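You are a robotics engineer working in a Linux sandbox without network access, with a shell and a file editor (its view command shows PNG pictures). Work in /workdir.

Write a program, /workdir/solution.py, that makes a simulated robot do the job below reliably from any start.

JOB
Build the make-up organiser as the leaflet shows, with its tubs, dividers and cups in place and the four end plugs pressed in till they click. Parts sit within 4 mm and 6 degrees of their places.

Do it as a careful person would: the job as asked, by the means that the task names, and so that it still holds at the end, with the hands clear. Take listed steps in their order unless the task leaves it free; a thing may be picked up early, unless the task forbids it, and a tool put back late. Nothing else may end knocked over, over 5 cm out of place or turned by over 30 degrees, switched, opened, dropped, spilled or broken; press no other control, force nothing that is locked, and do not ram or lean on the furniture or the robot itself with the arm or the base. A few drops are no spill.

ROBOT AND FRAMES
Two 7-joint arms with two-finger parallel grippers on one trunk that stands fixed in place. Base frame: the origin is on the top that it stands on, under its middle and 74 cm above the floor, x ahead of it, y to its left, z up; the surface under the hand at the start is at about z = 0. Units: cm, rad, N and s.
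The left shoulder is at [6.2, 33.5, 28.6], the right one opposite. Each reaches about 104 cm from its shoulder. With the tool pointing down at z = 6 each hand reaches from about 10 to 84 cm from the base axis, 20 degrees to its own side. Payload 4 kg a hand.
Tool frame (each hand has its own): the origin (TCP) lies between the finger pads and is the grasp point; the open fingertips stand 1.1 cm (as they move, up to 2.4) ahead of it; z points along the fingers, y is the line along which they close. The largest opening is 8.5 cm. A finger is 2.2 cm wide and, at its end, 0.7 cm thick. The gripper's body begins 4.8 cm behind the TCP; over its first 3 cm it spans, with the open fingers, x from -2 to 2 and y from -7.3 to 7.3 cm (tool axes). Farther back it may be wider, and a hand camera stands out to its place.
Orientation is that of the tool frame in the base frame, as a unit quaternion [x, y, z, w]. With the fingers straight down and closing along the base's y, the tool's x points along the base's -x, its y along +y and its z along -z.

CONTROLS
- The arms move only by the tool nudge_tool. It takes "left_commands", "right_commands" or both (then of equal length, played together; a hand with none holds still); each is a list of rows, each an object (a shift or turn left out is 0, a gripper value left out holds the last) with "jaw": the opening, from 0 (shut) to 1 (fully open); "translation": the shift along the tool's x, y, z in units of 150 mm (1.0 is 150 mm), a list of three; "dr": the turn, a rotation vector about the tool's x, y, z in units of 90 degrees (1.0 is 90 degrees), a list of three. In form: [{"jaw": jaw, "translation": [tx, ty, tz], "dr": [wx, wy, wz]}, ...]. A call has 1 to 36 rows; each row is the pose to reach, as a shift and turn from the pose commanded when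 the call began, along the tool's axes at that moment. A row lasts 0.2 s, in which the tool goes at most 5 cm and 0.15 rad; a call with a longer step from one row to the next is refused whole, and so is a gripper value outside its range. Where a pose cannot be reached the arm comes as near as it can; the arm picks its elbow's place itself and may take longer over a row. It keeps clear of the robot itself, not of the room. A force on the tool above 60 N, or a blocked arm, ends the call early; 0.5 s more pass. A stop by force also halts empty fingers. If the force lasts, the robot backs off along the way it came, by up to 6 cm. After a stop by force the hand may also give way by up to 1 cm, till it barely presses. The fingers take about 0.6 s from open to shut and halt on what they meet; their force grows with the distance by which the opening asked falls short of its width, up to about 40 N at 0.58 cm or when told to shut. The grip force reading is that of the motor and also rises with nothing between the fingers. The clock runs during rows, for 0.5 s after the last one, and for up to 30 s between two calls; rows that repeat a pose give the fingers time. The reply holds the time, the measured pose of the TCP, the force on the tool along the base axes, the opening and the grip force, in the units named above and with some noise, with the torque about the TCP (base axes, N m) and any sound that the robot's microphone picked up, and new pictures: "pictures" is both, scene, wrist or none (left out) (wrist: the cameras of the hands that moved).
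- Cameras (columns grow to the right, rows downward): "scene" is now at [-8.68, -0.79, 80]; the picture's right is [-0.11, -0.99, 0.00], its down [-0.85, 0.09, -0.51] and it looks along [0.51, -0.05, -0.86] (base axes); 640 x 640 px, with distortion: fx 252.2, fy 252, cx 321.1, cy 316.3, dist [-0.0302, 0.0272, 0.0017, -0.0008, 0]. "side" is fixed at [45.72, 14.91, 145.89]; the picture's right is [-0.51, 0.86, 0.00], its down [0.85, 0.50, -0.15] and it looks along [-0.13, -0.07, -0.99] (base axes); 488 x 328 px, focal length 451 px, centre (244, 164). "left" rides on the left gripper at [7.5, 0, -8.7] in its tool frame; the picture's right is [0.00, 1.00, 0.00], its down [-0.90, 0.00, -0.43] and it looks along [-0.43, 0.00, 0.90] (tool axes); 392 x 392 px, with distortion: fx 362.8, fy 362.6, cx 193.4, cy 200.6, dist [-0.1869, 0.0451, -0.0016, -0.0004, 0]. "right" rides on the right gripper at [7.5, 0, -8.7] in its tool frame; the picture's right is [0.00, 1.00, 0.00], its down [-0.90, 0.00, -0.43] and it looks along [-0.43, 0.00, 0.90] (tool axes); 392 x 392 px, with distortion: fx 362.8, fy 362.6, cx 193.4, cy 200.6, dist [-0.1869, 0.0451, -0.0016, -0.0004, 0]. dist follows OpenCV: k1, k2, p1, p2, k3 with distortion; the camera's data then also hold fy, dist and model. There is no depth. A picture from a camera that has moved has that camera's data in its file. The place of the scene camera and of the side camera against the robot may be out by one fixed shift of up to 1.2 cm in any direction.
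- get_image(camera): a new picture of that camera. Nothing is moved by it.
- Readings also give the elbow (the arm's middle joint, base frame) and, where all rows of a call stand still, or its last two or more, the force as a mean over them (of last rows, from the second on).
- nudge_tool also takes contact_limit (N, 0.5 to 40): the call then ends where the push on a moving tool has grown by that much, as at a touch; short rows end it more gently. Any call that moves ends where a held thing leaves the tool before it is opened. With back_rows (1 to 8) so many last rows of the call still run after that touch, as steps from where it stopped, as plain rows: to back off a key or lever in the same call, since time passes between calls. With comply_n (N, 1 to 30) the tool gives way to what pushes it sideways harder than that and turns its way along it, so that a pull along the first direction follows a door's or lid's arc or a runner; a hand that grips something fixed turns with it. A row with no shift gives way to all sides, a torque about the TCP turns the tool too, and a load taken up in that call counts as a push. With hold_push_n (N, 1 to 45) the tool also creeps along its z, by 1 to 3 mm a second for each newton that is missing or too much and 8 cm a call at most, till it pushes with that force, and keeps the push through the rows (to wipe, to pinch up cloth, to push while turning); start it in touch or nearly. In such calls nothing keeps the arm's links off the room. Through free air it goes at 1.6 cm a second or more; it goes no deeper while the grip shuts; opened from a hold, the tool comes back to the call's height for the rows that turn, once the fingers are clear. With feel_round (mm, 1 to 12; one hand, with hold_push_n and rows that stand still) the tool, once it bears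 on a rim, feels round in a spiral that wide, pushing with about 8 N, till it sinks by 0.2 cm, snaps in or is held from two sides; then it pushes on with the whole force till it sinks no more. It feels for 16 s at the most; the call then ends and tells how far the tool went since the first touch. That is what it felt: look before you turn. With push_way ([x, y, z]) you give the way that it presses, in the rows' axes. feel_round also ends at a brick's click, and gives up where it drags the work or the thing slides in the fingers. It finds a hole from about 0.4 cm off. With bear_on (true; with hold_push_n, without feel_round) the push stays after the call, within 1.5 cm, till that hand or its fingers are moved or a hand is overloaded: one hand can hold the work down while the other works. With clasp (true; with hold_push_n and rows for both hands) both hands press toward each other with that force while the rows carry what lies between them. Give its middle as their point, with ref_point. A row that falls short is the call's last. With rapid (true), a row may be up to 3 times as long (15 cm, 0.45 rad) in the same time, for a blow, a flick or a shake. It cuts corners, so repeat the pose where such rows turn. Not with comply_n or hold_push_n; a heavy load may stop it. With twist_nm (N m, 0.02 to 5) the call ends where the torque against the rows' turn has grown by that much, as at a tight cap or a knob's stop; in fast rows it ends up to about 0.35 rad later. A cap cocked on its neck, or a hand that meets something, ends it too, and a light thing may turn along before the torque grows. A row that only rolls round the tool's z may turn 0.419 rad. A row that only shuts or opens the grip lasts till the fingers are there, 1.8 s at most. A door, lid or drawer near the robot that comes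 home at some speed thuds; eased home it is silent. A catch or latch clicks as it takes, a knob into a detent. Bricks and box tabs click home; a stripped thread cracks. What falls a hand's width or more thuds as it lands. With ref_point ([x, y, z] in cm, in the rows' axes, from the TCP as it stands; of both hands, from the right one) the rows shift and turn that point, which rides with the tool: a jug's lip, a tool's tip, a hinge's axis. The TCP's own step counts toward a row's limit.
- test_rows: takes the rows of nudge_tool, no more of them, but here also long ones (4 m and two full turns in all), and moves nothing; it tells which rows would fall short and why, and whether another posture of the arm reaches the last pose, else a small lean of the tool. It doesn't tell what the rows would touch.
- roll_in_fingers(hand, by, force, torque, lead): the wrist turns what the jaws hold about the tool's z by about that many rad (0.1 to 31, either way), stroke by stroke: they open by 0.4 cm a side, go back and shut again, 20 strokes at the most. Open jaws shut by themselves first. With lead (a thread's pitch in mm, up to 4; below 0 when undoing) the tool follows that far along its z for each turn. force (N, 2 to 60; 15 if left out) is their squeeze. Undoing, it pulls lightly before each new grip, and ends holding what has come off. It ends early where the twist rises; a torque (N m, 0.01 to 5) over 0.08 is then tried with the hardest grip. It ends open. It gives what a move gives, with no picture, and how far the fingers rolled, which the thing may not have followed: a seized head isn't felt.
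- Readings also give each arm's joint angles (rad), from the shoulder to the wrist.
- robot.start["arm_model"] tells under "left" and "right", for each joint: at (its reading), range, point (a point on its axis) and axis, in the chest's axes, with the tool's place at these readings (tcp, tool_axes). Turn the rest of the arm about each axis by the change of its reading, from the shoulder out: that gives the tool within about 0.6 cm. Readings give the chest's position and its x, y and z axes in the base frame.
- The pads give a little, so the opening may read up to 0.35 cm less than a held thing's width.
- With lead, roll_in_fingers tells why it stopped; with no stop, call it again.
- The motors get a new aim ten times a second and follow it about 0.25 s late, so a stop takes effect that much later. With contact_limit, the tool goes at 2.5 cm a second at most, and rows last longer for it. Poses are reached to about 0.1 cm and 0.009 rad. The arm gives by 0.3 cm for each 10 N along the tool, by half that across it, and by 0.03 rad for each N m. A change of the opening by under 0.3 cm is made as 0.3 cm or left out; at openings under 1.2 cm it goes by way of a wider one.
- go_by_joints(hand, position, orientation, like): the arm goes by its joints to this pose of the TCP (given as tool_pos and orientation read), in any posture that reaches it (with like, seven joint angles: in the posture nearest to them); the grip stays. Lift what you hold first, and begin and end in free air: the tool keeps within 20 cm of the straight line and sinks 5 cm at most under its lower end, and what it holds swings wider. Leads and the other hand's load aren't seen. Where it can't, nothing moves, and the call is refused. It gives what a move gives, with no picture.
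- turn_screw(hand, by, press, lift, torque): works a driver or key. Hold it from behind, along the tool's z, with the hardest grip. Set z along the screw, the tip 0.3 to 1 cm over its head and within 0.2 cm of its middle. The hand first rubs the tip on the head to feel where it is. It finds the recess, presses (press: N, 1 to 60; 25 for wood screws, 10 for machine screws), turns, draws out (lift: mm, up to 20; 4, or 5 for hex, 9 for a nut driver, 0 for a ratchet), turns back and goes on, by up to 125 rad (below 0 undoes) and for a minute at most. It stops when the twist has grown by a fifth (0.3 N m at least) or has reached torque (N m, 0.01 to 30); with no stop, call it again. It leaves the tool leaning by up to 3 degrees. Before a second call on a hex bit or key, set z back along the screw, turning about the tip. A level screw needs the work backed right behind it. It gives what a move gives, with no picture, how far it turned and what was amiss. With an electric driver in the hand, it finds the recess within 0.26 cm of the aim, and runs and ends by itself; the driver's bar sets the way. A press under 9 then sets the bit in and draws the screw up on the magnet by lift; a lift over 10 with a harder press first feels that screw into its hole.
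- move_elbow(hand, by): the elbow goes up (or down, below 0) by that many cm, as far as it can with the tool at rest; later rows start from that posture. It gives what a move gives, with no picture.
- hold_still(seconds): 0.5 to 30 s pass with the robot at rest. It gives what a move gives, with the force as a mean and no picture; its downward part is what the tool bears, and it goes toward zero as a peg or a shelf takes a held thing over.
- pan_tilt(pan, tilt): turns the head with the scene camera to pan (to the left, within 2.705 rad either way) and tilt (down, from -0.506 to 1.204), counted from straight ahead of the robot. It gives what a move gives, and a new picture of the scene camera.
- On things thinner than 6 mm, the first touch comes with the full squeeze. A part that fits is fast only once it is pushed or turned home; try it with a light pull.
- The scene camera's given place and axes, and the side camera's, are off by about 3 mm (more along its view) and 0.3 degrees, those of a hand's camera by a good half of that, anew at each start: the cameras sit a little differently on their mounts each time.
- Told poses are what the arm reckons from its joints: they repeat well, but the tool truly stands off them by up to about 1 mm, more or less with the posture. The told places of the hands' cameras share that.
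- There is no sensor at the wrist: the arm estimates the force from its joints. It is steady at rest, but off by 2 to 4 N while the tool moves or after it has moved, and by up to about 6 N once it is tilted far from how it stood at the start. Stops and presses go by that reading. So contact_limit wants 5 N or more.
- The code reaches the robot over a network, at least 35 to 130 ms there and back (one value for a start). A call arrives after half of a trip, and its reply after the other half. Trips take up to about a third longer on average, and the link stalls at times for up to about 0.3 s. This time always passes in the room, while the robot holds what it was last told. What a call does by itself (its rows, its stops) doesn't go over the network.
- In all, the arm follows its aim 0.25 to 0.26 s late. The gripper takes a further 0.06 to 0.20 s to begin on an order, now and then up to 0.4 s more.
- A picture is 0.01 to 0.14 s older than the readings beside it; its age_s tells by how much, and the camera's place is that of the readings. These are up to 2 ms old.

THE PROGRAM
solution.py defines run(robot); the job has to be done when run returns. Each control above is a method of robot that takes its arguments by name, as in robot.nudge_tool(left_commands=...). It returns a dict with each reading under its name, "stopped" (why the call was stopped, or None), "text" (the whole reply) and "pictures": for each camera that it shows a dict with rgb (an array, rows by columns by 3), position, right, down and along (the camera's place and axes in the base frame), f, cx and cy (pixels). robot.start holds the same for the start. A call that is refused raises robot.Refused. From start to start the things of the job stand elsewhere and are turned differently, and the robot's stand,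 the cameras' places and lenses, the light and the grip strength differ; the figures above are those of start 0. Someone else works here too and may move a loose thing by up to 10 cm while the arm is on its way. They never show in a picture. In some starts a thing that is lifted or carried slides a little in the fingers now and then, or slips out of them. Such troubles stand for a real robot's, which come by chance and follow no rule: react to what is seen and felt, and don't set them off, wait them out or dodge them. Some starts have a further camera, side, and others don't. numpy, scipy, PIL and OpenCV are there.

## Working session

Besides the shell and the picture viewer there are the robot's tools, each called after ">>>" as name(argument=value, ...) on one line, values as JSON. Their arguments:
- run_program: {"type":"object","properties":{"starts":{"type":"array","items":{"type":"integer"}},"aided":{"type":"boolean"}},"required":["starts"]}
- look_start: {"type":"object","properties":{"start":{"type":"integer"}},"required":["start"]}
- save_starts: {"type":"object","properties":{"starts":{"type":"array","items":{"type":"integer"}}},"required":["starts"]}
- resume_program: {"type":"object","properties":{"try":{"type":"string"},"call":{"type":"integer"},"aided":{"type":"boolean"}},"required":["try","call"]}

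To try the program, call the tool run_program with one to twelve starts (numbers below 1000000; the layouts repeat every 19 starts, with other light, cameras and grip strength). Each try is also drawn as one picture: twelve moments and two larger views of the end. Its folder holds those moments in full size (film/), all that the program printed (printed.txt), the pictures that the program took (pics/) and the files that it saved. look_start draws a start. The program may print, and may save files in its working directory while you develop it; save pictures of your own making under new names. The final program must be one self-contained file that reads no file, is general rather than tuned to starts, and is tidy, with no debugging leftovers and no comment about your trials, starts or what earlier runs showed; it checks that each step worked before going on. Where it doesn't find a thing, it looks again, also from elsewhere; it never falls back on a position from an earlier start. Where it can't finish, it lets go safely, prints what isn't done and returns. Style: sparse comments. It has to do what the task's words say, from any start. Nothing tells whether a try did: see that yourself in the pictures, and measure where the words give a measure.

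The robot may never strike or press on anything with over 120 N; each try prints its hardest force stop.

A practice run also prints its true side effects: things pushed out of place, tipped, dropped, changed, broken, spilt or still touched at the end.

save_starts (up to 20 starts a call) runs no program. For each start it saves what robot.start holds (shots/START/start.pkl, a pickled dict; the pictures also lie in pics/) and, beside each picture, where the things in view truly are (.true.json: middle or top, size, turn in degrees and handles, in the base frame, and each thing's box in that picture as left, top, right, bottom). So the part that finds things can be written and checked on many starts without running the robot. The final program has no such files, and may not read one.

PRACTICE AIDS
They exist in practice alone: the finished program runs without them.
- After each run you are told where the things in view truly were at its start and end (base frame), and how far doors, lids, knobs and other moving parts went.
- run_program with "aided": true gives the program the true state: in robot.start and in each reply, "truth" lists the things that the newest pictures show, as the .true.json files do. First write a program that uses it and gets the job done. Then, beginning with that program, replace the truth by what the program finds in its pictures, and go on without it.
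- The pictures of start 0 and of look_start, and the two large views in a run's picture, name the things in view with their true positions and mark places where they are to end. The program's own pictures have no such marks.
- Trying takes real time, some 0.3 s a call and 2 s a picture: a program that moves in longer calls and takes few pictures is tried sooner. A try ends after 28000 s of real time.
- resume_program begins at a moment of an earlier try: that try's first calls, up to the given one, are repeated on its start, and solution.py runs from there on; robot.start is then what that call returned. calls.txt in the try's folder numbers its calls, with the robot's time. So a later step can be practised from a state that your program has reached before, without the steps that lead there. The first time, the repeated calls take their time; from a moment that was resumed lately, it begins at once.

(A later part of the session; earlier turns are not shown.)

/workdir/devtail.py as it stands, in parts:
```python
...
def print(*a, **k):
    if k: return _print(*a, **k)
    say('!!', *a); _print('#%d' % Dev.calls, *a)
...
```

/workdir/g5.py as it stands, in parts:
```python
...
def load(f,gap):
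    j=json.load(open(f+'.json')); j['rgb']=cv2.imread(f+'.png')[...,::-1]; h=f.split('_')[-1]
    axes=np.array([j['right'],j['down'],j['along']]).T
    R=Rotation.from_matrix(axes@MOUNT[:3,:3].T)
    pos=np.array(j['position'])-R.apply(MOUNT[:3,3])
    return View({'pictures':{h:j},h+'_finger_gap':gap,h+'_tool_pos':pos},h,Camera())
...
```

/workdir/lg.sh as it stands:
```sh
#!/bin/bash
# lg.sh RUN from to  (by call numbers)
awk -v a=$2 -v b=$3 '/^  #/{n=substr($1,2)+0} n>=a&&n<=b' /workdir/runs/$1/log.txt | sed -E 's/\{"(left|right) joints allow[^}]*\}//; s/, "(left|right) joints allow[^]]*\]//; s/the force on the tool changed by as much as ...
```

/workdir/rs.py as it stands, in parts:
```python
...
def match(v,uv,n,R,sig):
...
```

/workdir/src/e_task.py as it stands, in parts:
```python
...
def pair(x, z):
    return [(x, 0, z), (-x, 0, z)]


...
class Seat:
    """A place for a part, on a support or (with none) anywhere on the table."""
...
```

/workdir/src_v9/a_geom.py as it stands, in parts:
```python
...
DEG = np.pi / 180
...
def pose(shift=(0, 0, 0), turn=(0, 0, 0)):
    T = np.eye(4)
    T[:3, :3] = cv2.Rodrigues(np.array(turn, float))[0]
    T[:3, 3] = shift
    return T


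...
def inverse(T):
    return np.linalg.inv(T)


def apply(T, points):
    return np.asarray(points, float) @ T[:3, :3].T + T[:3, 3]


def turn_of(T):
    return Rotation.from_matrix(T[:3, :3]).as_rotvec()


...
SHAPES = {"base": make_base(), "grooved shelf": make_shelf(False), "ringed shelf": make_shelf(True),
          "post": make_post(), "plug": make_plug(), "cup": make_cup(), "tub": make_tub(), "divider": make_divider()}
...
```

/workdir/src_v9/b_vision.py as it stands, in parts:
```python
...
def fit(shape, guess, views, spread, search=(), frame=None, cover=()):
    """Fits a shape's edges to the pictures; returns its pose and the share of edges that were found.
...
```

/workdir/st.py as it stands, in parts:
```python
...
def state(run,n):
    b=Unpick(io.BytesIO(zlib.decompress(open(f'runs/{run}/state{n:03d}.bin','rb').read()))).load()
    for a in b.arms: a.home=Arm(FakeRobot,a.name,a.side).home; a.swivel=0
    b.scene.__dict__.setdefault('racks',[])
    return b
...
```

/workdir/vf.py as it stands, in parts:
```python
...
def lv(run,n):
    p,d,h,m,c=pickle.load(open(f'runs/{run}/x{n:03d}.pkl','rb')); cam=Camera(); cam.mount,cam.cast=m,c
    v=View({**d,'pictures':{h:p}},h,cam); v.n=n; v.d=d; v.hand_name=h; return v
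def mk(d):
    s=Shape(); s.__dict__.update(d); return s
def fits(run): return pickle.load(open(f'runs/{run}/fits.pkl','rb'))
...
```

View /workdir/runs/046_start98/film.png

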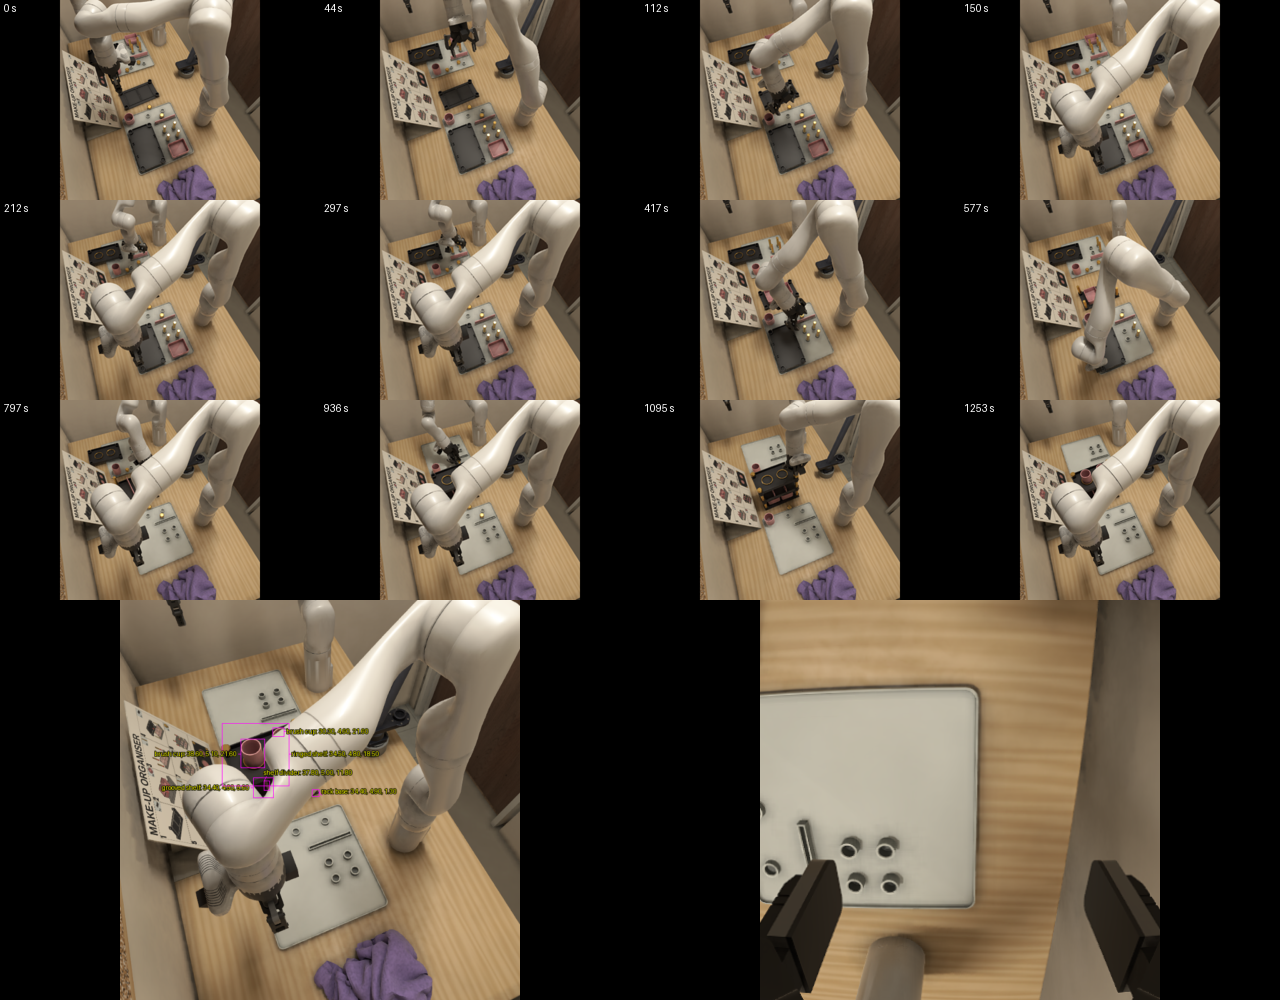

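```bash
cd /workdir && cat vf.py | head -40; sed -n 150,481p src/b_vision.py
```

```text
"""vf.py RUN fit numbers... : overlays"""
from dev import *
def lv(run,n):
    p,d,h,m,c=pickle.load(open(f'runs/{run}/x{n:03d}.pkl','rb')); cam=Camera(); cam.mount,cam.cast=m,c
    v=View({**d,'pictures':{h:p}},h,cam); v.n=n; v.d=d; v.hand_name=h; return v
def mk(d):
    s=Shape(); s.__dict__.update(d); return s
def fits(run): return pickle.load(open(f'runs/{run}/fits.pkl','rb'))
if __name__=='__main__':
    import os; os.system('rm -f v/o.png'); run=sys.argv[1]; F=fits(run); ims=[]; lab=[]
    for a in sys.argv[2:]:
        if a[0]=='v' and not os.path.exists('runs/%s/x%03d.pkl'%(run,int(a[1:]))): print('no',a); continue
        if a[0]=='v': v=lv(run,int(a[1:])); ims.append(draw(v,[])); lab.append(a); continue
        vs,sh,g,T,cov=F[int(a)]; v=lv(run,vs[-1]); im=draw(v,[])
        for U,col in((T,(0,255,0)),):
            for q in outline(mk(sh),U,v,[(mk(c),W) for c,W in cov],np.eye(4))[0]: cv2.circle(im,tuple(np.round((q+.5)*2-.5).astype(int)),2,col,-1)
        ims.append(im); lab.append('fit%s v%d'%(a,vs[-1]))
    n=len(ims); mont(ims,min(n,2 if n<5 else 3),784 if n<3 else 620 if n<5 else 500,'v/o.png',lab)
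    mask = np.zeros(view.rgb.shape[:2], np.uint8)
    for hull in shape.hulls:
        view.fill(mask, apply(T, hull), 1)
    return sample(mask, pixels + 2.5 * normals).astype(int) - sample(mask, pixels - 2.5 * normals)


def merits(shape, T, outlines, trials, blur=0):
    """How well each trial change of pose lays edges on edges and the silhouette round the shape's colour."""
    def soft(image):
        return cv2.GaussianBlur(image, None, blur) if blur else image

    merit = 0
    thin = 1 + sum(len(pixels) for _, (pixels, _, _) in outlines) // 260
    for view, parts in outlines:
        pixels, normals, slopes = (part[::thin] for part in parts)
        moved = pixels.astype(np.float32) + np.tensordot(trials.astype(np.float32), slopes.astype(np.float32), (1, 2))
        grain = soft(view.grain.real) + 1j * soft(view.grain.imag)
        merit = merit + (sample(grain, moved) @ (normals[:, 0] - 1j * normals[:, 1]) ** 2).real * (1 + 0.3 * blur)
        if shape.paint:
            side, paint = inward(shape, T, view, pixels, normals), soft(view.paint(shape.paint))
            moved, step = moved[:, side != 0], ((1.5 + blur) * side[:, None] * normals)[side != 0]
            merit = merit + (sample(paint, moved + step) - sample(paint, moved - step)).sum(1)
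    return merit


def best_change(shape, T, outlines, spread, axes):
    """The best change of pose along the given axes: on a grid, or for all six by ever finer random trials."""
    if len(axes) == 6:
        dice, best = np.random.default_rng(0), np.zeros((8, 6))
        for stride in np.geomspace(0.7, 0.05, 10):
            trials = np.vstack([best, np.repeat(best, 200, 0) + stride * spread * dice.normal(size=(1600, 6))])
            best = trials[np.argsort(-merits(shape, T, outlines, trials, 6 * stride))[:8]]
        return best[0]
    ranges = [[0]] * 6
    for axis in axes:
        speed = max(np.percentile(np.linalg.norm(slopes[..., axis], axis=1), 80) for _, (_, _, slopes) in outlines)
        n = int(np.clip(spread[axis] * speed / 1.7, 1, 11 if len(axes) > 2 else 24))
        ranges[axis] = np.linspace(-spread[axis], spread[axis], 2 * n + 1)
    trials = np.array(list(product(*ranges)))
    return trials[np.argmax(merits(shape, T, outlines, trials) * (1 - 0.04 * ((trials / spread) ** 2).sum(1)))]


def fit(shape, guess, views, spread, search=(), frame=None, cover=()):
    """Fits a shape's edges to the pictures; returns its pose and the share of edges that were found.

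    spread is the doubt in the guess: three shifts and three turns along the axes of frame."""
    spread = np.array(spread, float)
    frame = pose(apply(guess, shape.middle)) if frame is None else frame

    def changed(change):
        return frame @ pose(change[:3], change[3:]) @ inverse(frame) @ guess

    def outlines(change):
        found = [(view, outline(shape, changed(change), view, cover, frame)) for view in views]
        return [(view, parts) for view, parts in found if len(parts[0]) >= 8]

    change = np.zeros(6)
    if search and outlines(change):
        change = best_change(shape, guess, outlines(change), spread, search)
    for reach in (3, 2, 1.5, 1.5):
        rows, misses, weights = [], [], []
        for view, (pixels, normals, slopes) in outlines(change):
            miss, clearness = view.nearest_edges(pixels, normals, reach)
            rows.append(np.einsum("ni,nik->nk", normals, slopes))
            misses.append(miss)
            weights.append(clearness * min(2, 80 / len(miss)))
        if not rows:
            return guess, 0.0
        rows, misses, weights = np.vstack(rows), np.concatenate(misses), np.concatenate(weights)
        step = np.zeros(6)
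        for _ in range(5):
            weighted = rows.T * weights / (1 + ((misses - rows @ step) / (0.3 * reach)) ** 2)
            step = np.linalg.solve(weighted @ rows + np.diag(spread ** -2), weighted @ misses - change / spread ** 2)
        change += step
    agreement = [(sample(view.grain, pixels) * (normals[:, 0] - 1j * normals[:, 1]) ** 2).real
                 for view, (pixels, normals, _) in outlines(change)]
    return changed(change), np.concatenate(agreement).mean() if agreement else 0.0


def painted(shape, T, views, cover=()):
    """The share of a shape's picture that has its colour."""
    points = apply(T, shape.middle + 0.75 * (shape.points - shape.middle))
    values = [value for view in views
              for value in sample(view.paint(shape.paint), view.project(points[view.shows(points, cover)]))]
    return np.mean(values) if values else 0.0


def contrast(shape, T, views, cover=()):
    """How much more of a shape's colour lies just inside its silhouette than just outside."""
    values = []
    for view in views:
        pixels, normals, _ = outline(shape, T, view, cover, np.eye(4))
        if len(pixels):
            side = inward(shape, T, view, pixels, normals)
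            reach = max(1.5, 0.15 * view.data["f"] / np.linalg.norm(view.eye - apply(T, shape.middle)))
            pixels, step = pixels[side != 0], (reach * side[:, None] * normals)[side != 0]
            paint = view.paint(shape.paint)
            values.extend(sample(paint, pixels + step) - sample(paint, pixels - step))
    return np.mean(values) if values else 0.0


# ---------------------------------------------------------------- finding things

CELL = 0.2
TRAY_HALF, TRAY_FLOOR, TRAY_RIM = (15.1, 16.0), 0.5, 0.9
TRAY_RINGS = [(-8.4, -12.25), (0.6, -12.25)]
FOUND, LIKELY, SURE, CLEAR = 0.22, 0.42, 0.5, 0.62


class Plan:
    """A patch of the table as a raster, rows along y and columns along x."""

    def __init__(self, low, high):
        self.low = np.array(low, float)
        self.x, self.y = np.meshgrid(np.arange(low[0], high[0], CELL), np.arange(low[1], high[1], CELL))

    def cells(self, points):
        return (np.asarray(points)[..., :2] - self.low) / CELL

    def stamp(self, points):
        """The cells under the convex hull of the points."""
        mask = np.zeros(self.x.shape, np.uint8)
        cv2.fillConvexPoly(mask, cv2.convexHull(np.rint(self.cells(points) * 16).astype(np.int32)), 1, shift=4)
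        return mask

    def paint(self, views, name, z, cover=()):
        """The mean of the pictures' paint on the level z, where cover doesn't hide it; that level comes out sharp."""
        points = np.dstack([self.x, self.y, np.full_like(self.x, z)])
        hulls = [apply(T, hull) for shape, T in cover for hull in shape.hulls]
        total, weight = 0, 0.05
        for view in views:
            clear = view.clear.copy()
            for hull in hulls:
                if hull[:, 2].max() > z:
                    view.fill(clear, hull, 0)
            pixels = view.project(points).astype(np.float32)
            seen = cv2.remap(clear, pixels, None, cv2.INTER_LINEAR)
            total, weight = total + seen * cv2.remap(view.paint(name), pixels, None, cv2.INTER_LINEAR), weight + seen
        return (total / weight).astype(np.float32)


def disc(radius):
    size = 2 * int(round(radius / CELL)) + 1
    return cv2.getStructuringElement(cv2.MORPH_ELLIPSE, (size, size))


def foot(kind, T):
    """The height of a part's lowest point."""
    return apply(T, np.vstack([SHAPES[kind].corners, SHAPES[kind].points]))[:, 2].min()


def resting(kind, turn):
    """The pose of a part so turned, lying on z = 0 with its middle over the origin."""
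    T = pose(turn=turn)
    middle = apply(T, SHAPES[kind].middle)
    return pose((-middle[0], -middle[1], -foot(kind, T))) @ T


UPRIGHT, ON_STEM, ON_SIDE, TOPPLING, ON_HEAD = ((0, angle * DEG, 0) for angle in (0, 68, 90, 110, 180))
# how a part can rest: its turn, the level where it shows best, the step of headings, how many look alike from afar
RESTS = {"base": [(UPRIGHT, 0.8, 5, 1)],
         "grooved shelf": [(UPRIGHT, 2.6, 5, 1)],
         "ringed shelf": [(UPRIGHT, 2.6, 5, 1)],
         "tub": [(UPRIGHT, 3.0, 6, 1)],
         "cup": [(UPRIGHT, 4.5, 180, 1), (ON_SIDE, 2.5, 12, 4), (ON_HEAD, 4.5, 180, 1)],
         "divider": [(UPRIGHT, 4.2, 3, 1), (ON_SIDE, 0.3, 5, 1)],
         "post": [(UPRIGHT, (4, 6.5, 8.2), 180, 1), (ON_SIDE, 0.8, 6, 1)],
         "plug": [(UPRIGHT, 2.3, 180, 1), (ON_STEM, 1.3, 180, 12), (ON_SIDE, 1.3, 180, 12), (ON_HEAD, 1.2, 180, 1)]}


def sightings(kind, rest, views, plan, floor, allowed, cover, count):
    """Rough poses on the floor at which a blot of the part's colour has the part's outline."""
    turn, level, step, alike = rest
    shape, T = SHAPES[kind], resting(kind, turn)
    paint = np.mean([plan.paint(views, shape.paint, floor + z, cover) for z in np.atleast_1d(level)], 0) * allowed
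    reach = np.linalg.norm(apply(T, shape.corners)[:, :2], axis=1).max() + 1.6
    half = np.ceil(reach / CELL) * CELL
    small = Plan((-half, -half), (half + CELL / 2, half + CELL / 2))
    best, heading = np.full(paint.shape, -1, np.float32), np.zeros(paint.shape)
    for angle in np.arange(0, 180, step) * DEG:
        inside = small.stamp(apply(spin(angle) @ T, shape.corners))
        around = cv2.dilate(inside, disc(1.2)) - cv2.dilate(inside, disc(0.4))
        merit = cv2.filter2D(paint, -1, inside / inside.sum() - around / around.sum(), borderType=cv2.BORDER_CONSTANT)
        heading[merit > best] = angle
        best = np.maximum(best, merit)
    for _ in range(count):
        cell = np.unravel_index(best.argmax(), best.shape)
        if best[cell] < 0.2:
            return
        x, y = plan.x[cell], plan.y[cell]
        yield [pose((x, y, floor), (0, 0, heading[cell] + 2 * np.pi * i / alike)) @ T for i in range(alike)]
        best[np.hypot(plan.x - x, plan.y - y) < 0.6 * reach] = 0


def colour_votes(views, name, cover, points):
    """Per point, the views that show the colour there less those that don't; known parts are left out of the vote."""
    votes = 0
    for view in views:
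        behind, alike = view.clear.copy(), view.clear.copy()
        for shape, T in cover:
            for hull in shape.hulls:
                view.fill(alike if shape.paint == name else behind, apply(T, hull), 0)
        paint = view.paint(name)
        votes = votes + sample(cv2.erode(alike, np.ones((5, 5))) * (paint - behind * (1 - paint)), view.project(points))
    return votes


def tumbled(kind, views, low, high, cover, count):
    """Rough poses within the box, turned any way, at which the part fits into its colour in all the views."""
    shape, dice, pitch = SHAPES[kind], np.random.default_rng(0), np.cbrt(np.prod(high - low) / 6e5)
    grid = np.stack(np.meshgrid(*[np.arange(a, b, pitch) for a, b in zip(low, high)], indexing="ij"), -1)
    votes = np.pad(colour_votes(views, shape.paint, cover, grid), 1, constant_values=-1)
    edges = shape.edges(shape.middle + (99, 0, 0))[0] - shape.middle
    edges = 0.92 * edges[dice.permutation(len(edges))[:90]]

    def merit(middles, turns):
        cells = np.rint((middles[:, None] + edges @ turns.as_matrix().transpose(0, 2, 1) - low) / pitch).astype(int) + 1
        return votes[tuple(np.moveaxis(np.clip(cells, 0, np.array(votes.shape) - 1), 2, 0))].mean(1)

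    likely = grid[votes[1:-1, 1:-1, 1:-1] > max(1, 0.6 * votes.max())]
    if not len(likely):
        return
    middles, turns = dice.choice(likely, 30000), Rotation.from_quat(dice.normal(size=(30000, 4)))
    best = np.argsort(-merit(middles, turns))[:60]
    for stride in np.geomspace(1, 0.1, 20):
        tries = np.repeat(best, 40)
        noise = stride * dice.normal(size=(len(tries), 6)) * (np.arange(len(tries)) % 40 > 0)[:, None]
        middles, turns = middles[tries] + 0.8 * noise[:, :3], Rotation.from_rotvec(0.2 * noise[:, 3:]) * turns[tries]
        best = merit(middles, turns).reshape(-1, 40).argmax(1) + 40 * np.arange(len(best))
    found = []
    for i in best[np.argsort(-merit(middles[best], turns[best]))]:
        T = pose(middles[i], turns[i].as_rotvec()) @ pose(-shape.middle)
        if len(found) < count and all(distance(T, other) > 1.5 for other in found):
            found.append(T)
            yield T


def facing(views, shape, T, count=4):
    """Of many views, those that show most of a part."""
    if len(views) < count:
        return views
    corners = apply(T, shape.points[::4])
    shown = [(view.shows(corners, ()).mean() - 0.002 * np.linalg.norm(view.eye - T[:3, 3]), i)
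             for i, view in enumerate(views)]
    return [views[i] for share, i in sorted(shown, reverse=True)[:count] if share > 0.25]


def holder(kind, T):
    """The tray's stand round the foot of an upright post or divider, as a list of (shape, pose)."""
    return [(HOLDERS[kind], T)] if kind in HOLDERS and T[2, 2] > 0.9 and T[2, 3] < TRAY_RIM else []


def doubt(kind, T, shift):
    """The spread and the search axes for fitting a part that rests on something."""
    height, rocking = (0.25, 0.03) if "shelf" in kind else (0.03, 0.004)
    if kind in ROUND and abs(T[2, 2]) > 0.9:
        return (shift, shift, height, rocking, rocking, 1e-4), (0, 1)
    return (shift, shift, height, rocking, rocking, shift * (0.3 if kind in ("plug", "cup") else 0.1)), (0, 1, 5)


def settled(kind, T):
    """The same pose in a standard form: a round part's y level, a divider's z upward and its x downward."""
    if kind in ROUND:
        return pose(T[:3, 3], (0, 0, np.arctan2(T[1, 2], T[0, 2]))) @ lean(np.arccos(np.clip(T[2, 2], -1, 1)))
    if kind == "divider":
        T = T @ flip(kind) if T[2, 2] < 0 else T
        return T @ spin(np.pi * (T[2, 0] > 0))
    return T


def hollowness(kind, T, views, cover):
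    """Above 0 where the pictures show a part's mouth as a hollow: darker than its rim and unevenly shaded."""
    rings, vote = [apply(T, MOUTHS[kind].points * (size, size, 1)) for size in (1, 0.75, 0.35)], 0
    for view in views:
        ray, seen = view.eye - rings[0].mean(0), view.shows(rings[0], cover)
        if T[:3, 2] @ ray > 0.28 * np.linalg.norm(ray) and seen.mean() > 0.7:
            light = np.log(sample(cv2.blur(view.rgb.sum(2), (3, 3)), view.project(np.array(rings)[:, seen])) + 12)
            darker, uneven = np.median(light[0] - light[1]), np.ptp(np.percentile(light[1:], (20, 80)))
            vote += np.clip(darker + uneven - 0.35, -0.25, 0.25)
    return vote


def right_way_round(kind, T, views, cover):
    """The pose or its flip, by where the mouth is seen. A shallow tub shows little of it and is taken to stand."""
    if kind not in MOUTHS:
        return T
    return max(T, T @ flip(kind), key=lambda T: hollowness(kind, T, views, cover) + (kind == "tub") * T[2, 2])


def settle(kind, guess, views, cover, shift, askew=False):
    """Refines a rough pose, with askew also in height and lean; returns it with a score from edges and colour."""
    shape = SHAPES[kind]
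    cover = [(other, T) for other, T in cover if distance(T, guess) < 25]
    T = guess
    for spread, axes in [((shift,) * 3 + (0.2,) * 3, range(6))] * 2 if askew else [doubt(kind, T, shift)]:
        T, _ = fit(shape, T, views, spread, axes, cover=cover + holder(kind, T))
    cover += holder(kind, T)
    T, support = fit(shape, T, views, *doubt(kind, T, 0.25), cover=cover)
    if kind == "plug":  # its few edges drown in glare
        support = (support + contrast(shape, T, views, cover)) / 2
    return T, support * min(1, painted(shape, T, views, cover) / 0.7) * (foot(kind, T) > -0.4)


def find_outline(wood, plan, bands, allowed, span):
    """The pose at which the weighted bands, each a list of (xs, ys) rectangles, cover the most wood."""
    small, best = Plan((-26, -26), (26.1, 26.1)), (-np.inf, None)
    for angle in np.arange(-span, span + 1) * DEG:
        kernel = 0
        for weight, rectangles in bands:
            band = np.max([small.stamp(apply(spin(angle), list(product(xs, ys, [0])))) for xs, ys in rectangles], 0)
            kernel = kernel + band / band.sum() * weight
        merit = cv2.filter2D(wood, -1, kernel, borderType=cv2.BORDER_CONSTANT) * allowed
        cell = np.unravel_index(merit.argmax(), merit.shape)
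        if merit[cell] > best[0]:
            best = merit[cell], pose((plan.x[cell], plan.y[cell], 0), (0, 0, angle))
    return best[1]


def find_leaflet(wood, plan):
    """The pose of the middle of the leaflet's foot: a long edge with wood before it and beside it."""
    bands = [(0.7, [((-1.4, -0.2), (-20, 20))]), (0.3, [((0.2, 1.6), (s * 22, s * 24)) for s in SIGNS]),
             (-1, [((0.2, 1.6), (-20, 20))])]
    return find_outline(wood, plan, bands, (abs(plan.x - 52) < 16) & (abs(plan.y) < 25), 8)


def find_tray(wood, plan, side):
    def frame(a, b):
        x, y = TRAY_HALF
        return ([((s * (x + a), s * (x + b)), (-y, y)) for s in SIGNS]
                + [((-x, x), (s * (y + a), s * (y + b))) for s in SIGNS])

    return find_outline(wood, plan, [(1, frame(0.1, 0.9)), (-1, frame(-0.9, -0.1))], side * plan.y > 5, 25)
```

```bash
cd /workdir && python vf.py 046_start98 v130 4 v140 v153 v148 v168; ./lg.sh 046_start98 153 172 200
```

```text
 #153 411/448s l n8 at [38.55 2.58 13.65] F [1. . .] gap 8.52 q3 -.3 ey 13 
 fit8 measure_stack v[153] d [.03 -.05 -. ] r [-. . -.1] s .75 at [34.36 4.83 -. ]
 fit9 measure_seated v[153] d [.08 -.02 .02] r [-.6 .1 -. ] s .73 at [38.51 5.05 .82]
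== post after call 153
 job left pos73[28.9 32.4 4.7] tilt 25 in part 25 open 2.9 pick
 #154 416/454s l n9 at [31.26 27.44 15.2 ] F [1. . .] gap 8.52 q3 -.2 ey 28 
 #155 418/455s l n5 at [30.25 30.95 15.34] F [2. -1. .] gap 8.52 q3 -.1 ey 30 
 #156 420/458s l n6 at [29.1 31.93 12.61] F [-1. -. 2.] gap 2.92 q3 -.1 ey 30 
 #157 423/461s l n12 {lim8} at [29.11 31.98 8.76] F [-1. -1. 2.] gap 2.92 q3 -.1 ey 29 
 #158 424/463s l n3 at [29.16 31.97 8.78] F [-. -2. .] gap 1.60 q3 -.1 ey 29 
 #159 426/465s l n4 at [29.19 31.93 11. ] F [1. -1. -1.] gap 1.60 q3 -.1 ey 29 
 #160 429/469s l n14 at [37.24 20.53 12.13] F [2. 2. 1.] gap 1.60 q3 .0 ey 29 
 #161 430/471s l n3 at [39.57 17.3 11.52] F [-. . -.] gap 1.60 q3 .1 ey 29 
 #162 432/473s l n4 at [42.66 13.05 15.38] F [1. . 1.] gap 1.60 q3 .1 ey 28 
 #163 434/476s l n9 at [43.92 11.36 12.07] F [-2. -. 3.] gap 1.60 q3 .1 ey 27 
 fit10 check_grip v[163] d [-.05 . -.04] r [-.3 .3 .1] s .63 at [43.88 10.79 3.82]
 fit11 measure_stack v[163] d [.03 .1 -. ] r [. . -.] s .70 at [34.38 4.93 -. ]
 #164 440/482s l n23 {lim10} at [43.98 11.41 9.05] F [1. -1. 12.] gap 1.60 q3 .1 ey 27 
 #165 441/485s l n5 {'hold_push_n': 10} at [43.99 11.41 9.05] F [1. -1. 10.] gap 1.60 q3 .1 ey 27 
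 #166 443/487s l n3 at [43.97 11.43 9.05] F [2. -1. 1.] gap 2.96 q3 .1 ey 27 
 #167 444/488s l n5 at [43.91 11.5 12.65] F [-. -1. -1.] gap 2.96 q3 .1 ey 27 
 #168 446/490s l n6 at [44.25 12.7 15.54] F [-. -1. 1.] gap 8.48 q3 .2 ey 28 
 fit12 measure_stack v[168] d [.02 .01 -. ] r [. -. .1] s .74 at [34.41 4.95 -. ]
 fit13 measure_seated v[168] d [.02 .06 .07] r [. -.2 . ] s .69 at [43.87 10.94 .87]
== post after call 168
 job left pos74[28.9 37.2 4.7] tilt 15 in part 15 open 2.9 pick
 #169 450/494s l n7 at [38.97 21.16 15.55] F [1. . 1.] gap 8.48 q3 .1 ey 31 
 #170 451/495s l n4 at [34.14 28.77 15.53] F [2. -1. -1.] gap 8.48 q3 .1 ey 32 
 #171 452/496s l n3 at [30.6 34.52 15.47] F [1. -1. 2.] gap 8.48 q3 .1 ey 34 
 #172 454/498s l n6 at [28.98 37.16 15.42] F [1. -. 1.] gap 8.48 q3 .1 ey 34 
```

View /workdir/v/o.png

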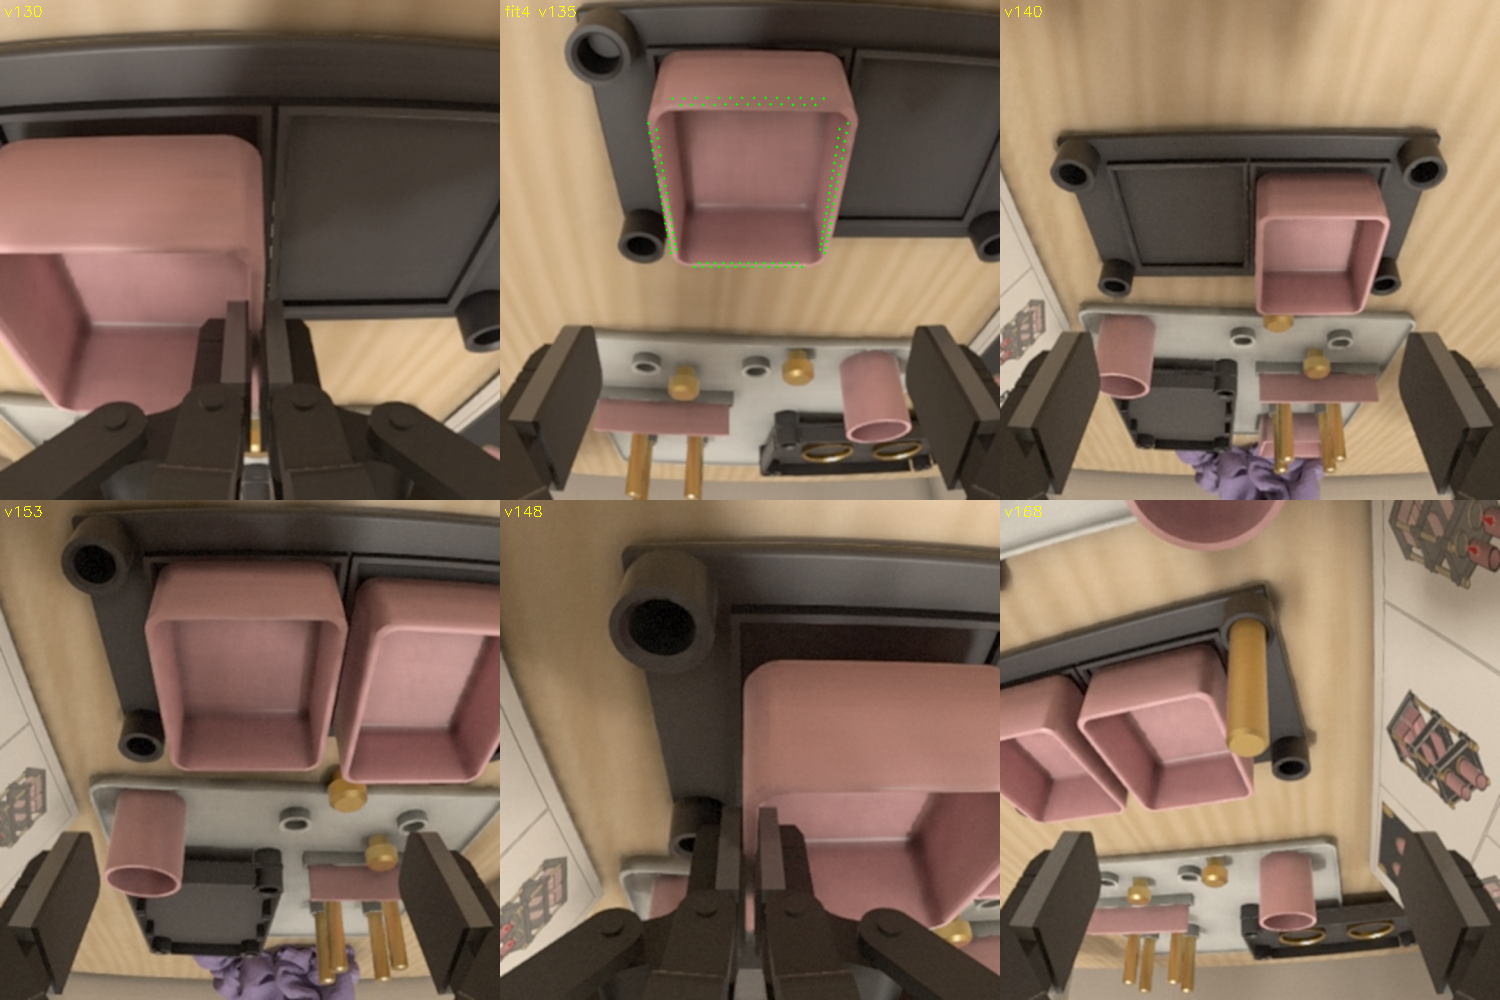

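```bash
cd /workdir && cat > u1.py <<'E'
from st import *
run='046_start98'
b=state(run,153)
base=b.scene.built[0]
seats=[Seat('tub',pose(p),base,.5) for p in pair(4.09,.8)]
for seat in seats:
  print('seat',seat.pose[:3,3])
  for ns in ([135],[140],[153],[135,140],[135,140,153],[135,140,153,168]):
    views=[lv(run,n) for n in ns]
    out=[]
    for sp,ax in (((0.2,0.2,0.9,0.02,0.02,0.02),(0,1,2)),((0.4,0.4,0.4,0.06,0.06,0.03),range(6))):
        T,s=fit(SHAPES['tub'],seat.pose,views,sp,ax)
        D=inverse(seat.pose)@T
        out.append('%s r%s s%.2f'%(apply(D,SHAPES['tub'].middle)-SHAPES['tub'].middle,(turn_of(D)/DEG).round(1),s))
    print('  ',ns,' | '.join(out))
E
python u1.py; sed -n 1,284p src/a_geom.py | grep -n "def \|^class \|^[A-Z_]* =" | head -80
```

```text
seat [38.44  5.09  0.8 ]
   [135] [ 0.2   0.07 -0.02] r[ 0.3  0.  -0.3] s0.16 | [-0.77  0.52 -1.23] r[ 5.6 -0.3  0. ] s0.46
   [140] [-0.33 -0.14 -0.52] r[ 0.6 -0.1  0. ] s0.32 | [-1.   -0.4  -0.09] r[ 3.6 -0.1  0.8] s0.50
   [153] [ 0.08 -0.01  0.01] r[-0.5  0.1 -0. ] s0.73 | [ 0.08 -0.01  0.01] r[-0.6  0.1 -0. ] s0.73
   [135, 140] [-0.25  0.19 -0.5 ] r[-0.2  0.4 -0.3] s0.22 | [-0.83  0.51 -1.11] r[7.8 0.2 0.6] s0.49
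   [135, 140, 153] [ 0.07  0.04 -0.04] r[-0.4  0.  -0. ] s0.33 | [-1.05  0.06 -0.07] r[-0.3 -1.6 -1. ] s0.42
   [135, 140, 153, 168] [ 0.09  0.05 -0.01] r[ 0.2 -0.6 -0.1] s0.45 | [ 0.09  0.05 -0.01] r[ 0.2 -0.7 -0.1] s0.45
seat [30.28  4.58  0.8 ]
   [135] [-0.07  0.23 -0.08] r[ 0.2 -0.5  0.5] s0.60 | [0.   0.42 0.26] r[ 3.5  0.  -0.4] s0.76
   [140] [0.17 0.22 0.45] r[0.9 0.6 0.5] s0.76 | [0.15 0.29 0.4 ] r[ 5.4  1.  -0.5] s0.77
   [153] [0.15 0.24 0.7 ] r[0.9 0.8 0.4] s0.74 | [0.   0.56 0.17] r[ 3.1  0.1 -0.3] s0.87
   [135, 140] [ 0.12  0.2  -0.11] r[ 0.1  0.4 -0.8] s0.70 | [0.03 0.42 0.25] r[ 3.3 -0.5 -0.2] s0.77
   [135, 140, 153] [0.06 0.2  0.35] r[0.2 0.1 0.4] s0.67 | [0.03 0.44 0.25] r[ 3.   0.  -0.3] s0.79
   [135, 140, 153, 168] [ 0.12  0.16 -0.15] r[ 0.7  0.6 -1. ] s0.67 | [0.02 0.47 0.23] r[ 2.9  0.3 -0.3] s0.75
8:DEG = np.pi / 180
9:SIGNS = (1, -1)
14:def pose(shift=(0, 0, 0), turn=(0, 0, 0)):
21:def spin(angle):
25:def lean(angle):
29:def raised(T, by):
33:def inverse(T):
37:def apply(T, points):
41:def turn_of(T):
45:def distance(A, B):
49:def angle_between(A, B):
53:def heading_of(T):
57:def ramp(value, low, high):
61:DOWN = lean(np.pi)
66:class Shape:
69:    def __init__(self, paint=None):
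74:    def _add(self, points, tangents):
78:    def line(self, a, b, pitch=0.6):
84:    def ring(self, x, y, r, z, n=24):
88:    def rect(self, x, y, half_x, half_y, z, corner, pitch=0.6):
93:    def box(self, xs, ys, zs):
97:    def tube(self, x, y, bore, r, z0, z1):
102:    def include(self, other, shift):
110:    def corners(self):
114:    def middle(self):
117:    def edges(self, eye):
130:    def hides(self, points, eye, grow):
153:SOCKETS = [(a * 9.8, b * 5.3) for a, b in product(SIGNS, SIGNS)]
156:def add_sockets(shape, z0, z1):
163:def make_base():
177:def make_shelf(ringed):
205:def make_post():
213:def make_plug():
223:def make_cup():
232:def make_tub():
243:def make_divider():
254:SHAPES = {"base": make_base(), "grooved shelf": make_shelf(False), "ringed shelf": make_shelf(True),
256:ROUND = ("post", "plug", "cup")
257:HOLDERS = {"post": Shape(), "divider": Shape()}
260:PLUG_RING = Shape()
262:MOUTHS = {"cup": Shape(), "tub": Shape()}
267:def flip(kind):
272:def fingertip(gap):
277:def make_hand(gap):
```

```bash
cd /workdir && nproc && ls -d runs/*/fits.pkl | sed 's/\/fits.pkl//; s/runs\///' | tr '\n' ' ' | tail -c 1500; cat > u2.py <<'E'
from st import *
import re,glob,multiprocessing as mp
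def one(run):
    out=[]
    try: F=fits(run)
    except Exception as e: return out
    for line in open(f'runs/{run}/log.txt'):
        m=re.match(r'\s+fit(\d+) measure_seated',line)
        if not m: continue
        ns,sh,g,T0,cov=F[int(m[1])]
        kind=[k for k in SHAPES if len(SHAPES[k].points)==len(sh['points']) and SHAPES[k].paint==sh['paint']]
        if not kind or not ns: continue
        kind=kind[0]; shape=SHAPES[kind]
        try: views=[lv(run,n) for n in ns]
        except Exception: continue
        cov=[(mk(c),W) for c,W in cov]; row=[run,int(m[1]),kind,ns]
        for sp,ax in (((0.2,0.2,0.9,0.02,0.02,0.02),(0,1,2)),((0.4,0.4,0.4,0.06,0.06,0.03),range(6))):
            T,s=fit(shape,g,views,sp,ax,cover=cov); D=inverse(g)@T
            row.append((apply(D,shape.middle)-shape.middle,np.arccos(min(1,D[2,2]))/DEG,s))
        out.append(row)
    return out
if __name__=='__main__':
    runs=[os.path.basename(os.path.dirname(f)) for f in sorted(glob.glob('runs/0[34]*/fits.pkl'))]
    with mp.Pool(4) as p: R=sum(p.map(one,runs,1),[])
    pickle.dump(R,open('u2.pkl','wb')); print(len(R))
E
OMP_NUM_THREADS=1 timeout 560 python u2.py
```

```text
2
008_start0 010_start0 011_start0 011_start1 011_start2 012_start1 013_start1 014_start0 014_start10 014_start2 014_start3 014_start4 014_start5 014_start6 014_start7 014_start8 014_start9 015_start1 015_start11 015_start12 015_start13 015_start14 015_start15 015_start16 015_start17 015_start18 015_start7 016_start14 017_start7 018_start7 019_start19 019_start20 019_start21 019_start22 019_start23 019_start24 019_start25 019_start26 019_start27 019_start28 019_start29 019_start36 020_start23 021_start23 022_start27 023_start36 024_start22 025_start22 026_start21 027_start20 028_start25 029_start20 030_start26 031_start30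 031_start31 031_start32 031_start33 031_start34 031_start35 031_start37 031_start38 031_start39 031_start40 031_start41 031_start42 032_start38 033_start33 034_start43 034_start44 034_start45 034_start46 034_start47 034_start48 034_start49 034_start51 034_start52 034_start54 034_start57 034_start58 036_start59 036_start64 036_start69 036_start72 039_start34 040_start34 042_start84 043_start84 044_start84 046_start88 046_start91 046_start98 703
```

```bash
cd /workdir && cat > u3.py <<'E'
import pickle,numpy as np
np.set_printoptions(precision=2,suppress=True,linewidth=200)
R=pickle.load(open('u2.pkl','rb'))
def holds(k,f): d,a,s=f; return s>.42 and np.hypot(*d[:2])<.35 and -.3<d[2]<(.85 if k=='plug' else .2) and a<5
for k in sorted({r[2] for r in R}):
    rows=[r for r in R if r[2]==k]; ok=[r for r in rows if holds(k,r[4])]
    gain=np.array([r[5][2]-r[4][2] for r in ok])
    print(k,len(rows),'held',len(ok),'free differs',sum(not holds(k,r[5]) for r in ok),'gain pct',np.percentile(gain,(5,50,95,100)),'score pct',np.percentile([r[4][2] for r in ok],(0,5,50)))
    for r in ok:
        if not holds(k,r[5]) and r[5][2]-r[4][2]>.02: print('    ',r[0],r[1],r[3],*['%s %.1f s%.2f |'%f for f in r[4:]])
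E
python u3.py
```

```text
cup 73 held 68 free differs 0 gain pct [-0.03  0.    0.01  0.02] score pct [0.79 0.8  0.84]
divider 69 held 61 free differs 33 gain pct [-0.06 -0.02  0.02  0.04] score pct [0.74 0.75 0.81]
     034_start54 35 [189] [-0.21  0.05 -0.03] 0.4 s0.77 | [-0.21  0.7  -0.07] 7.9 s0.81 |
grooved shelf 34 held 30 free differs 0 gain pct [-0.   -0.    0.    0.01] score pct [0.72 0.72 0.75]
plug 171 held 134 free differs 2 gain pct [-0.01  0.    0.02  0.05] score pct [0.65 0.68 0.78]
     042_start84 85 [519, 516, 514, 521] [-0.23  0.01  0.4 ] 3.6 s0.65 | [-0.19  0.02  0.42] 7.2 s0.69 |
     043_start84 8 [521, 518, 516, 519] [-0.16 -0.12  0.39] 3.0 s0.67 | [-0.13 -0.08  0.41] 6.4 s0.70 |
post 243 held 240 free differs 2 gain pct [-0.01  0.    0.02  0.05] score pct [0.55 0.62 0.72]
ringed shelf 31 held 30 free differs 0 gain pct [-0. -0.  0.  0.] score pct [0.8  0.81 0.85]
tub 82 held 63 free differs 6 gain pct [-0.01  0.    0.05  0.19] score pct [0.57 0.7  0.79]
     031_start37 19 [166] [-0.01 -0.02  0.1 ] 0.2 s0.72 | [-0.09 -0.23  0.5 ] 3.0 s0.79 |
     046_start98 4 [135] [-0.14 -0.02 -0.19] 0.4 s0.57 | [-0.03  0.29  0.26] 3.5 s0.76 |
```

```bash
cd /workdir && python - <<'E'
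import pickle,numpy as np
np.set_printoptions(precision=2,suppress=True,linewidth=200)
R=pickle.load(open('u2.pkl','rb'))
def holds(k,f): d,a,s=f; return s>.42 and np.hypot(*d[:2])<.35 and -.3<d[2]<(.85 if k=='plug' else .2) and a<5
for r in R:
    if r[2]=='tub' and r[4][2]>.4 and (len(r[3])>1 or not holds('tub',r[5]) or not holds('tub',r[4])): print(r[0],r[1],r[3],*['%s %.1f s%.2f %d|'%(*f,holds('tub',f)) for f in r[4:]])
E
ls runs/045_start98/pics/*.png | sed 's/.*\///; s/.png//' | awk -F_ '$1>520' | sort -n | tr '\n' ' ' | cut -c1-2500; head -3 runs/045_start98/calls.txt; cat mont.py
```

```text
031_start30 4 [65] [0.16 0.02 0.27] 1.4 s0.80 0| [0.21 0.01 0.29] 3.8 s0.81 0|
031_start30 6 [65, 72, 74, 67] [ 0.22 -0.05  0.37] 3.1 s0.77 0| [ 0.22 -0.06  0.37] 3.5 s0.78 0|
031_start30 7 [82, 91, 81, 90] [-0.3  -0.04 -1.23] 0.8 s0.54 0| [-0.42 -0.12 -1.61] 6.1 s0.60 0|
031_start30 8 [91, 82, 90, 81] [-0.18 -0.2   0.09] 0.9 s0.85 1| [ 0.23 -0.11  0.47] 3.9 s0.85 0|
031_start30 13 [121] [0.03 0.23 0.27] 1.5 s0.77 0| [0.04 0.25 0.28] 3.1 s0.78 0|
031_start30 15 [132, 130, 127, 121] [0.08 0.26 0.36] 2.4 s0.75 0| [0.08 0.26 0.36] 2.8 s0.76 0|
031_start30 16 [141, 150, 140, 149] [ 0.11 -0.01  0.12] 2.2 s0.87 1| [0.12 0.22 0.49] 3.1 s0.87 0|
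031_start37 19 [166] [-0.01 -0.02  0.1 ] 0.2 s0.72 1| [-0.09 -0.23  0.5 ] 3.0 s0.79 0|
031_start38 4 [72] [-0.   -0.08  0.21] 0.1 s0.68 0| [-0.07  0.07  0.2 ] 3.3 s0.75 0|
031_start38 6 [83, 81, 77, 72] [-0.12 -0.02  0.45] 0.2 s0.72 0| [-0.14 -0.02  0.37] 4.0 s0.78 0|
031_start38 7 [99, 100, 90, 91] [-0.1  -0.01 -0.05] 1.5 s0.85 1| [-0.09  0.23  0.47] 5.1 s0.85 0|
031_start38 8 [100, 99, 101, 91] [ 0.08  0.05 -0.33] 0.5 s0.47 0| [ 1.09  0.05 -0.3 ] 1.5 s0.45 0|
036_start72 9 [100] [0.2  0.02 0.03] 0.2 s0.73 1| [0.17 0.11 0.22] 2.8 s0.72 0|
046_start88 10 [152] [ 0.06 -0.23  0.64] 0.6 s0.78 0| [ 0.06 -0.27  0.69] 1.2 s0.82 0|
046_start88 12 [152, 166, 164, 161] [-0.05  0.14  0.06] 0.6 s0.77 1| [-0.05  0.14  0.06] 0.6 s0.77 1|
046_start98 4 [135] [-0.14 -0.02 -0.19] 0.4 s0.57 1| [-0.03  0.29  0.26] 3.5 s0.76 0|
533_right 548_left 574_left 576_left 589_left 595_left 607_left 608_left 612_left 617_left 623_left 624_left 632_left 644_left 655_left 658_left 661_left 662_left 670_left 680_left 694_left 702_left 706_left 707_left 718_left 724_left 731_left 736_left 742_left 743_left 748_left 760_right 764_right 770_right 775_left 776_left 783_left 801_left 807_left 812_left 820_left 821_left 829_left 839_right 843_right 853_right 864_left 865_left 877_left 894_left 909_left 924_left 932_left 933_left 942_left 948_left 949_left 950_left 951_left 952_left 954_left 959_right 960_right 961_right 962_right 963_right 965_right 968_right 972_right 977_right 983_left 985_left 992_left 1011_right 1017_right 1031_right 1033_left 1034_left 1039_left 1059_left 1088_left 1103_left 
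1 1.2 s nudge_tool
2 2.7 s move_elbow
3 4.2 s move_elbow
import sys,cv2,numpy as np
def mont(files,cols,size,out,labels=None):
    ims=[]
    for i,f in enumerate(files):
        im=cv2.imread(f) if isinstance(f,str) else f
        if im is None: im=np.zeros((size,size,3),np.uint8)
        s=size/max(im.shape[:2]); im=cv2.resize(im,None,fx=s,fy=s,interpolation=cv2.INTER_AREA if s<1 else cv2.INTER_CUBIC)
        c=np.zeros((size,size,3),np.uint8); c[:im.shape[0],:im.shape[1]]=im[:size,:size]
        cv2.putText(c,str(labels[i] if labels else (f[-24:] if isinstance(f,str) else i)),(4,16),0,0.5,(0,255,255),1)
        ims.append(c)
    while len(ims)%cols: ims.append(np.zeros_like(ims[0]))
    cv2.imwrite(out,np.vstack([np.hstack(ims[i:i+cols]) for i in range(0,len(ims),cols)]))
if __name__=='__main__':
    mont(sys.argv[4:],int(sys.argv[1]),int(sys.argv[2]),sys.argv[3])
```

```bash
cd /workdir && P=runs/045_start98/pics; python mont.py 6 260 v/o.png $(for n in 533_right 548_left 574_left 576_left 589_left 595_left 607_left 608_left 612_left 617_left 623_left 632_left 644_left 655_left 658_left 662_left 680_left 702_left 707_left 724_left 742_left 748_left 760_right 770_right 775_left 776_left 783_left 801_left 820_left 821_left 829_left 843_right 865_left 877_left 933_left 942_left; do echo $P/$n.png; done)
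```

```text
(no output)
```

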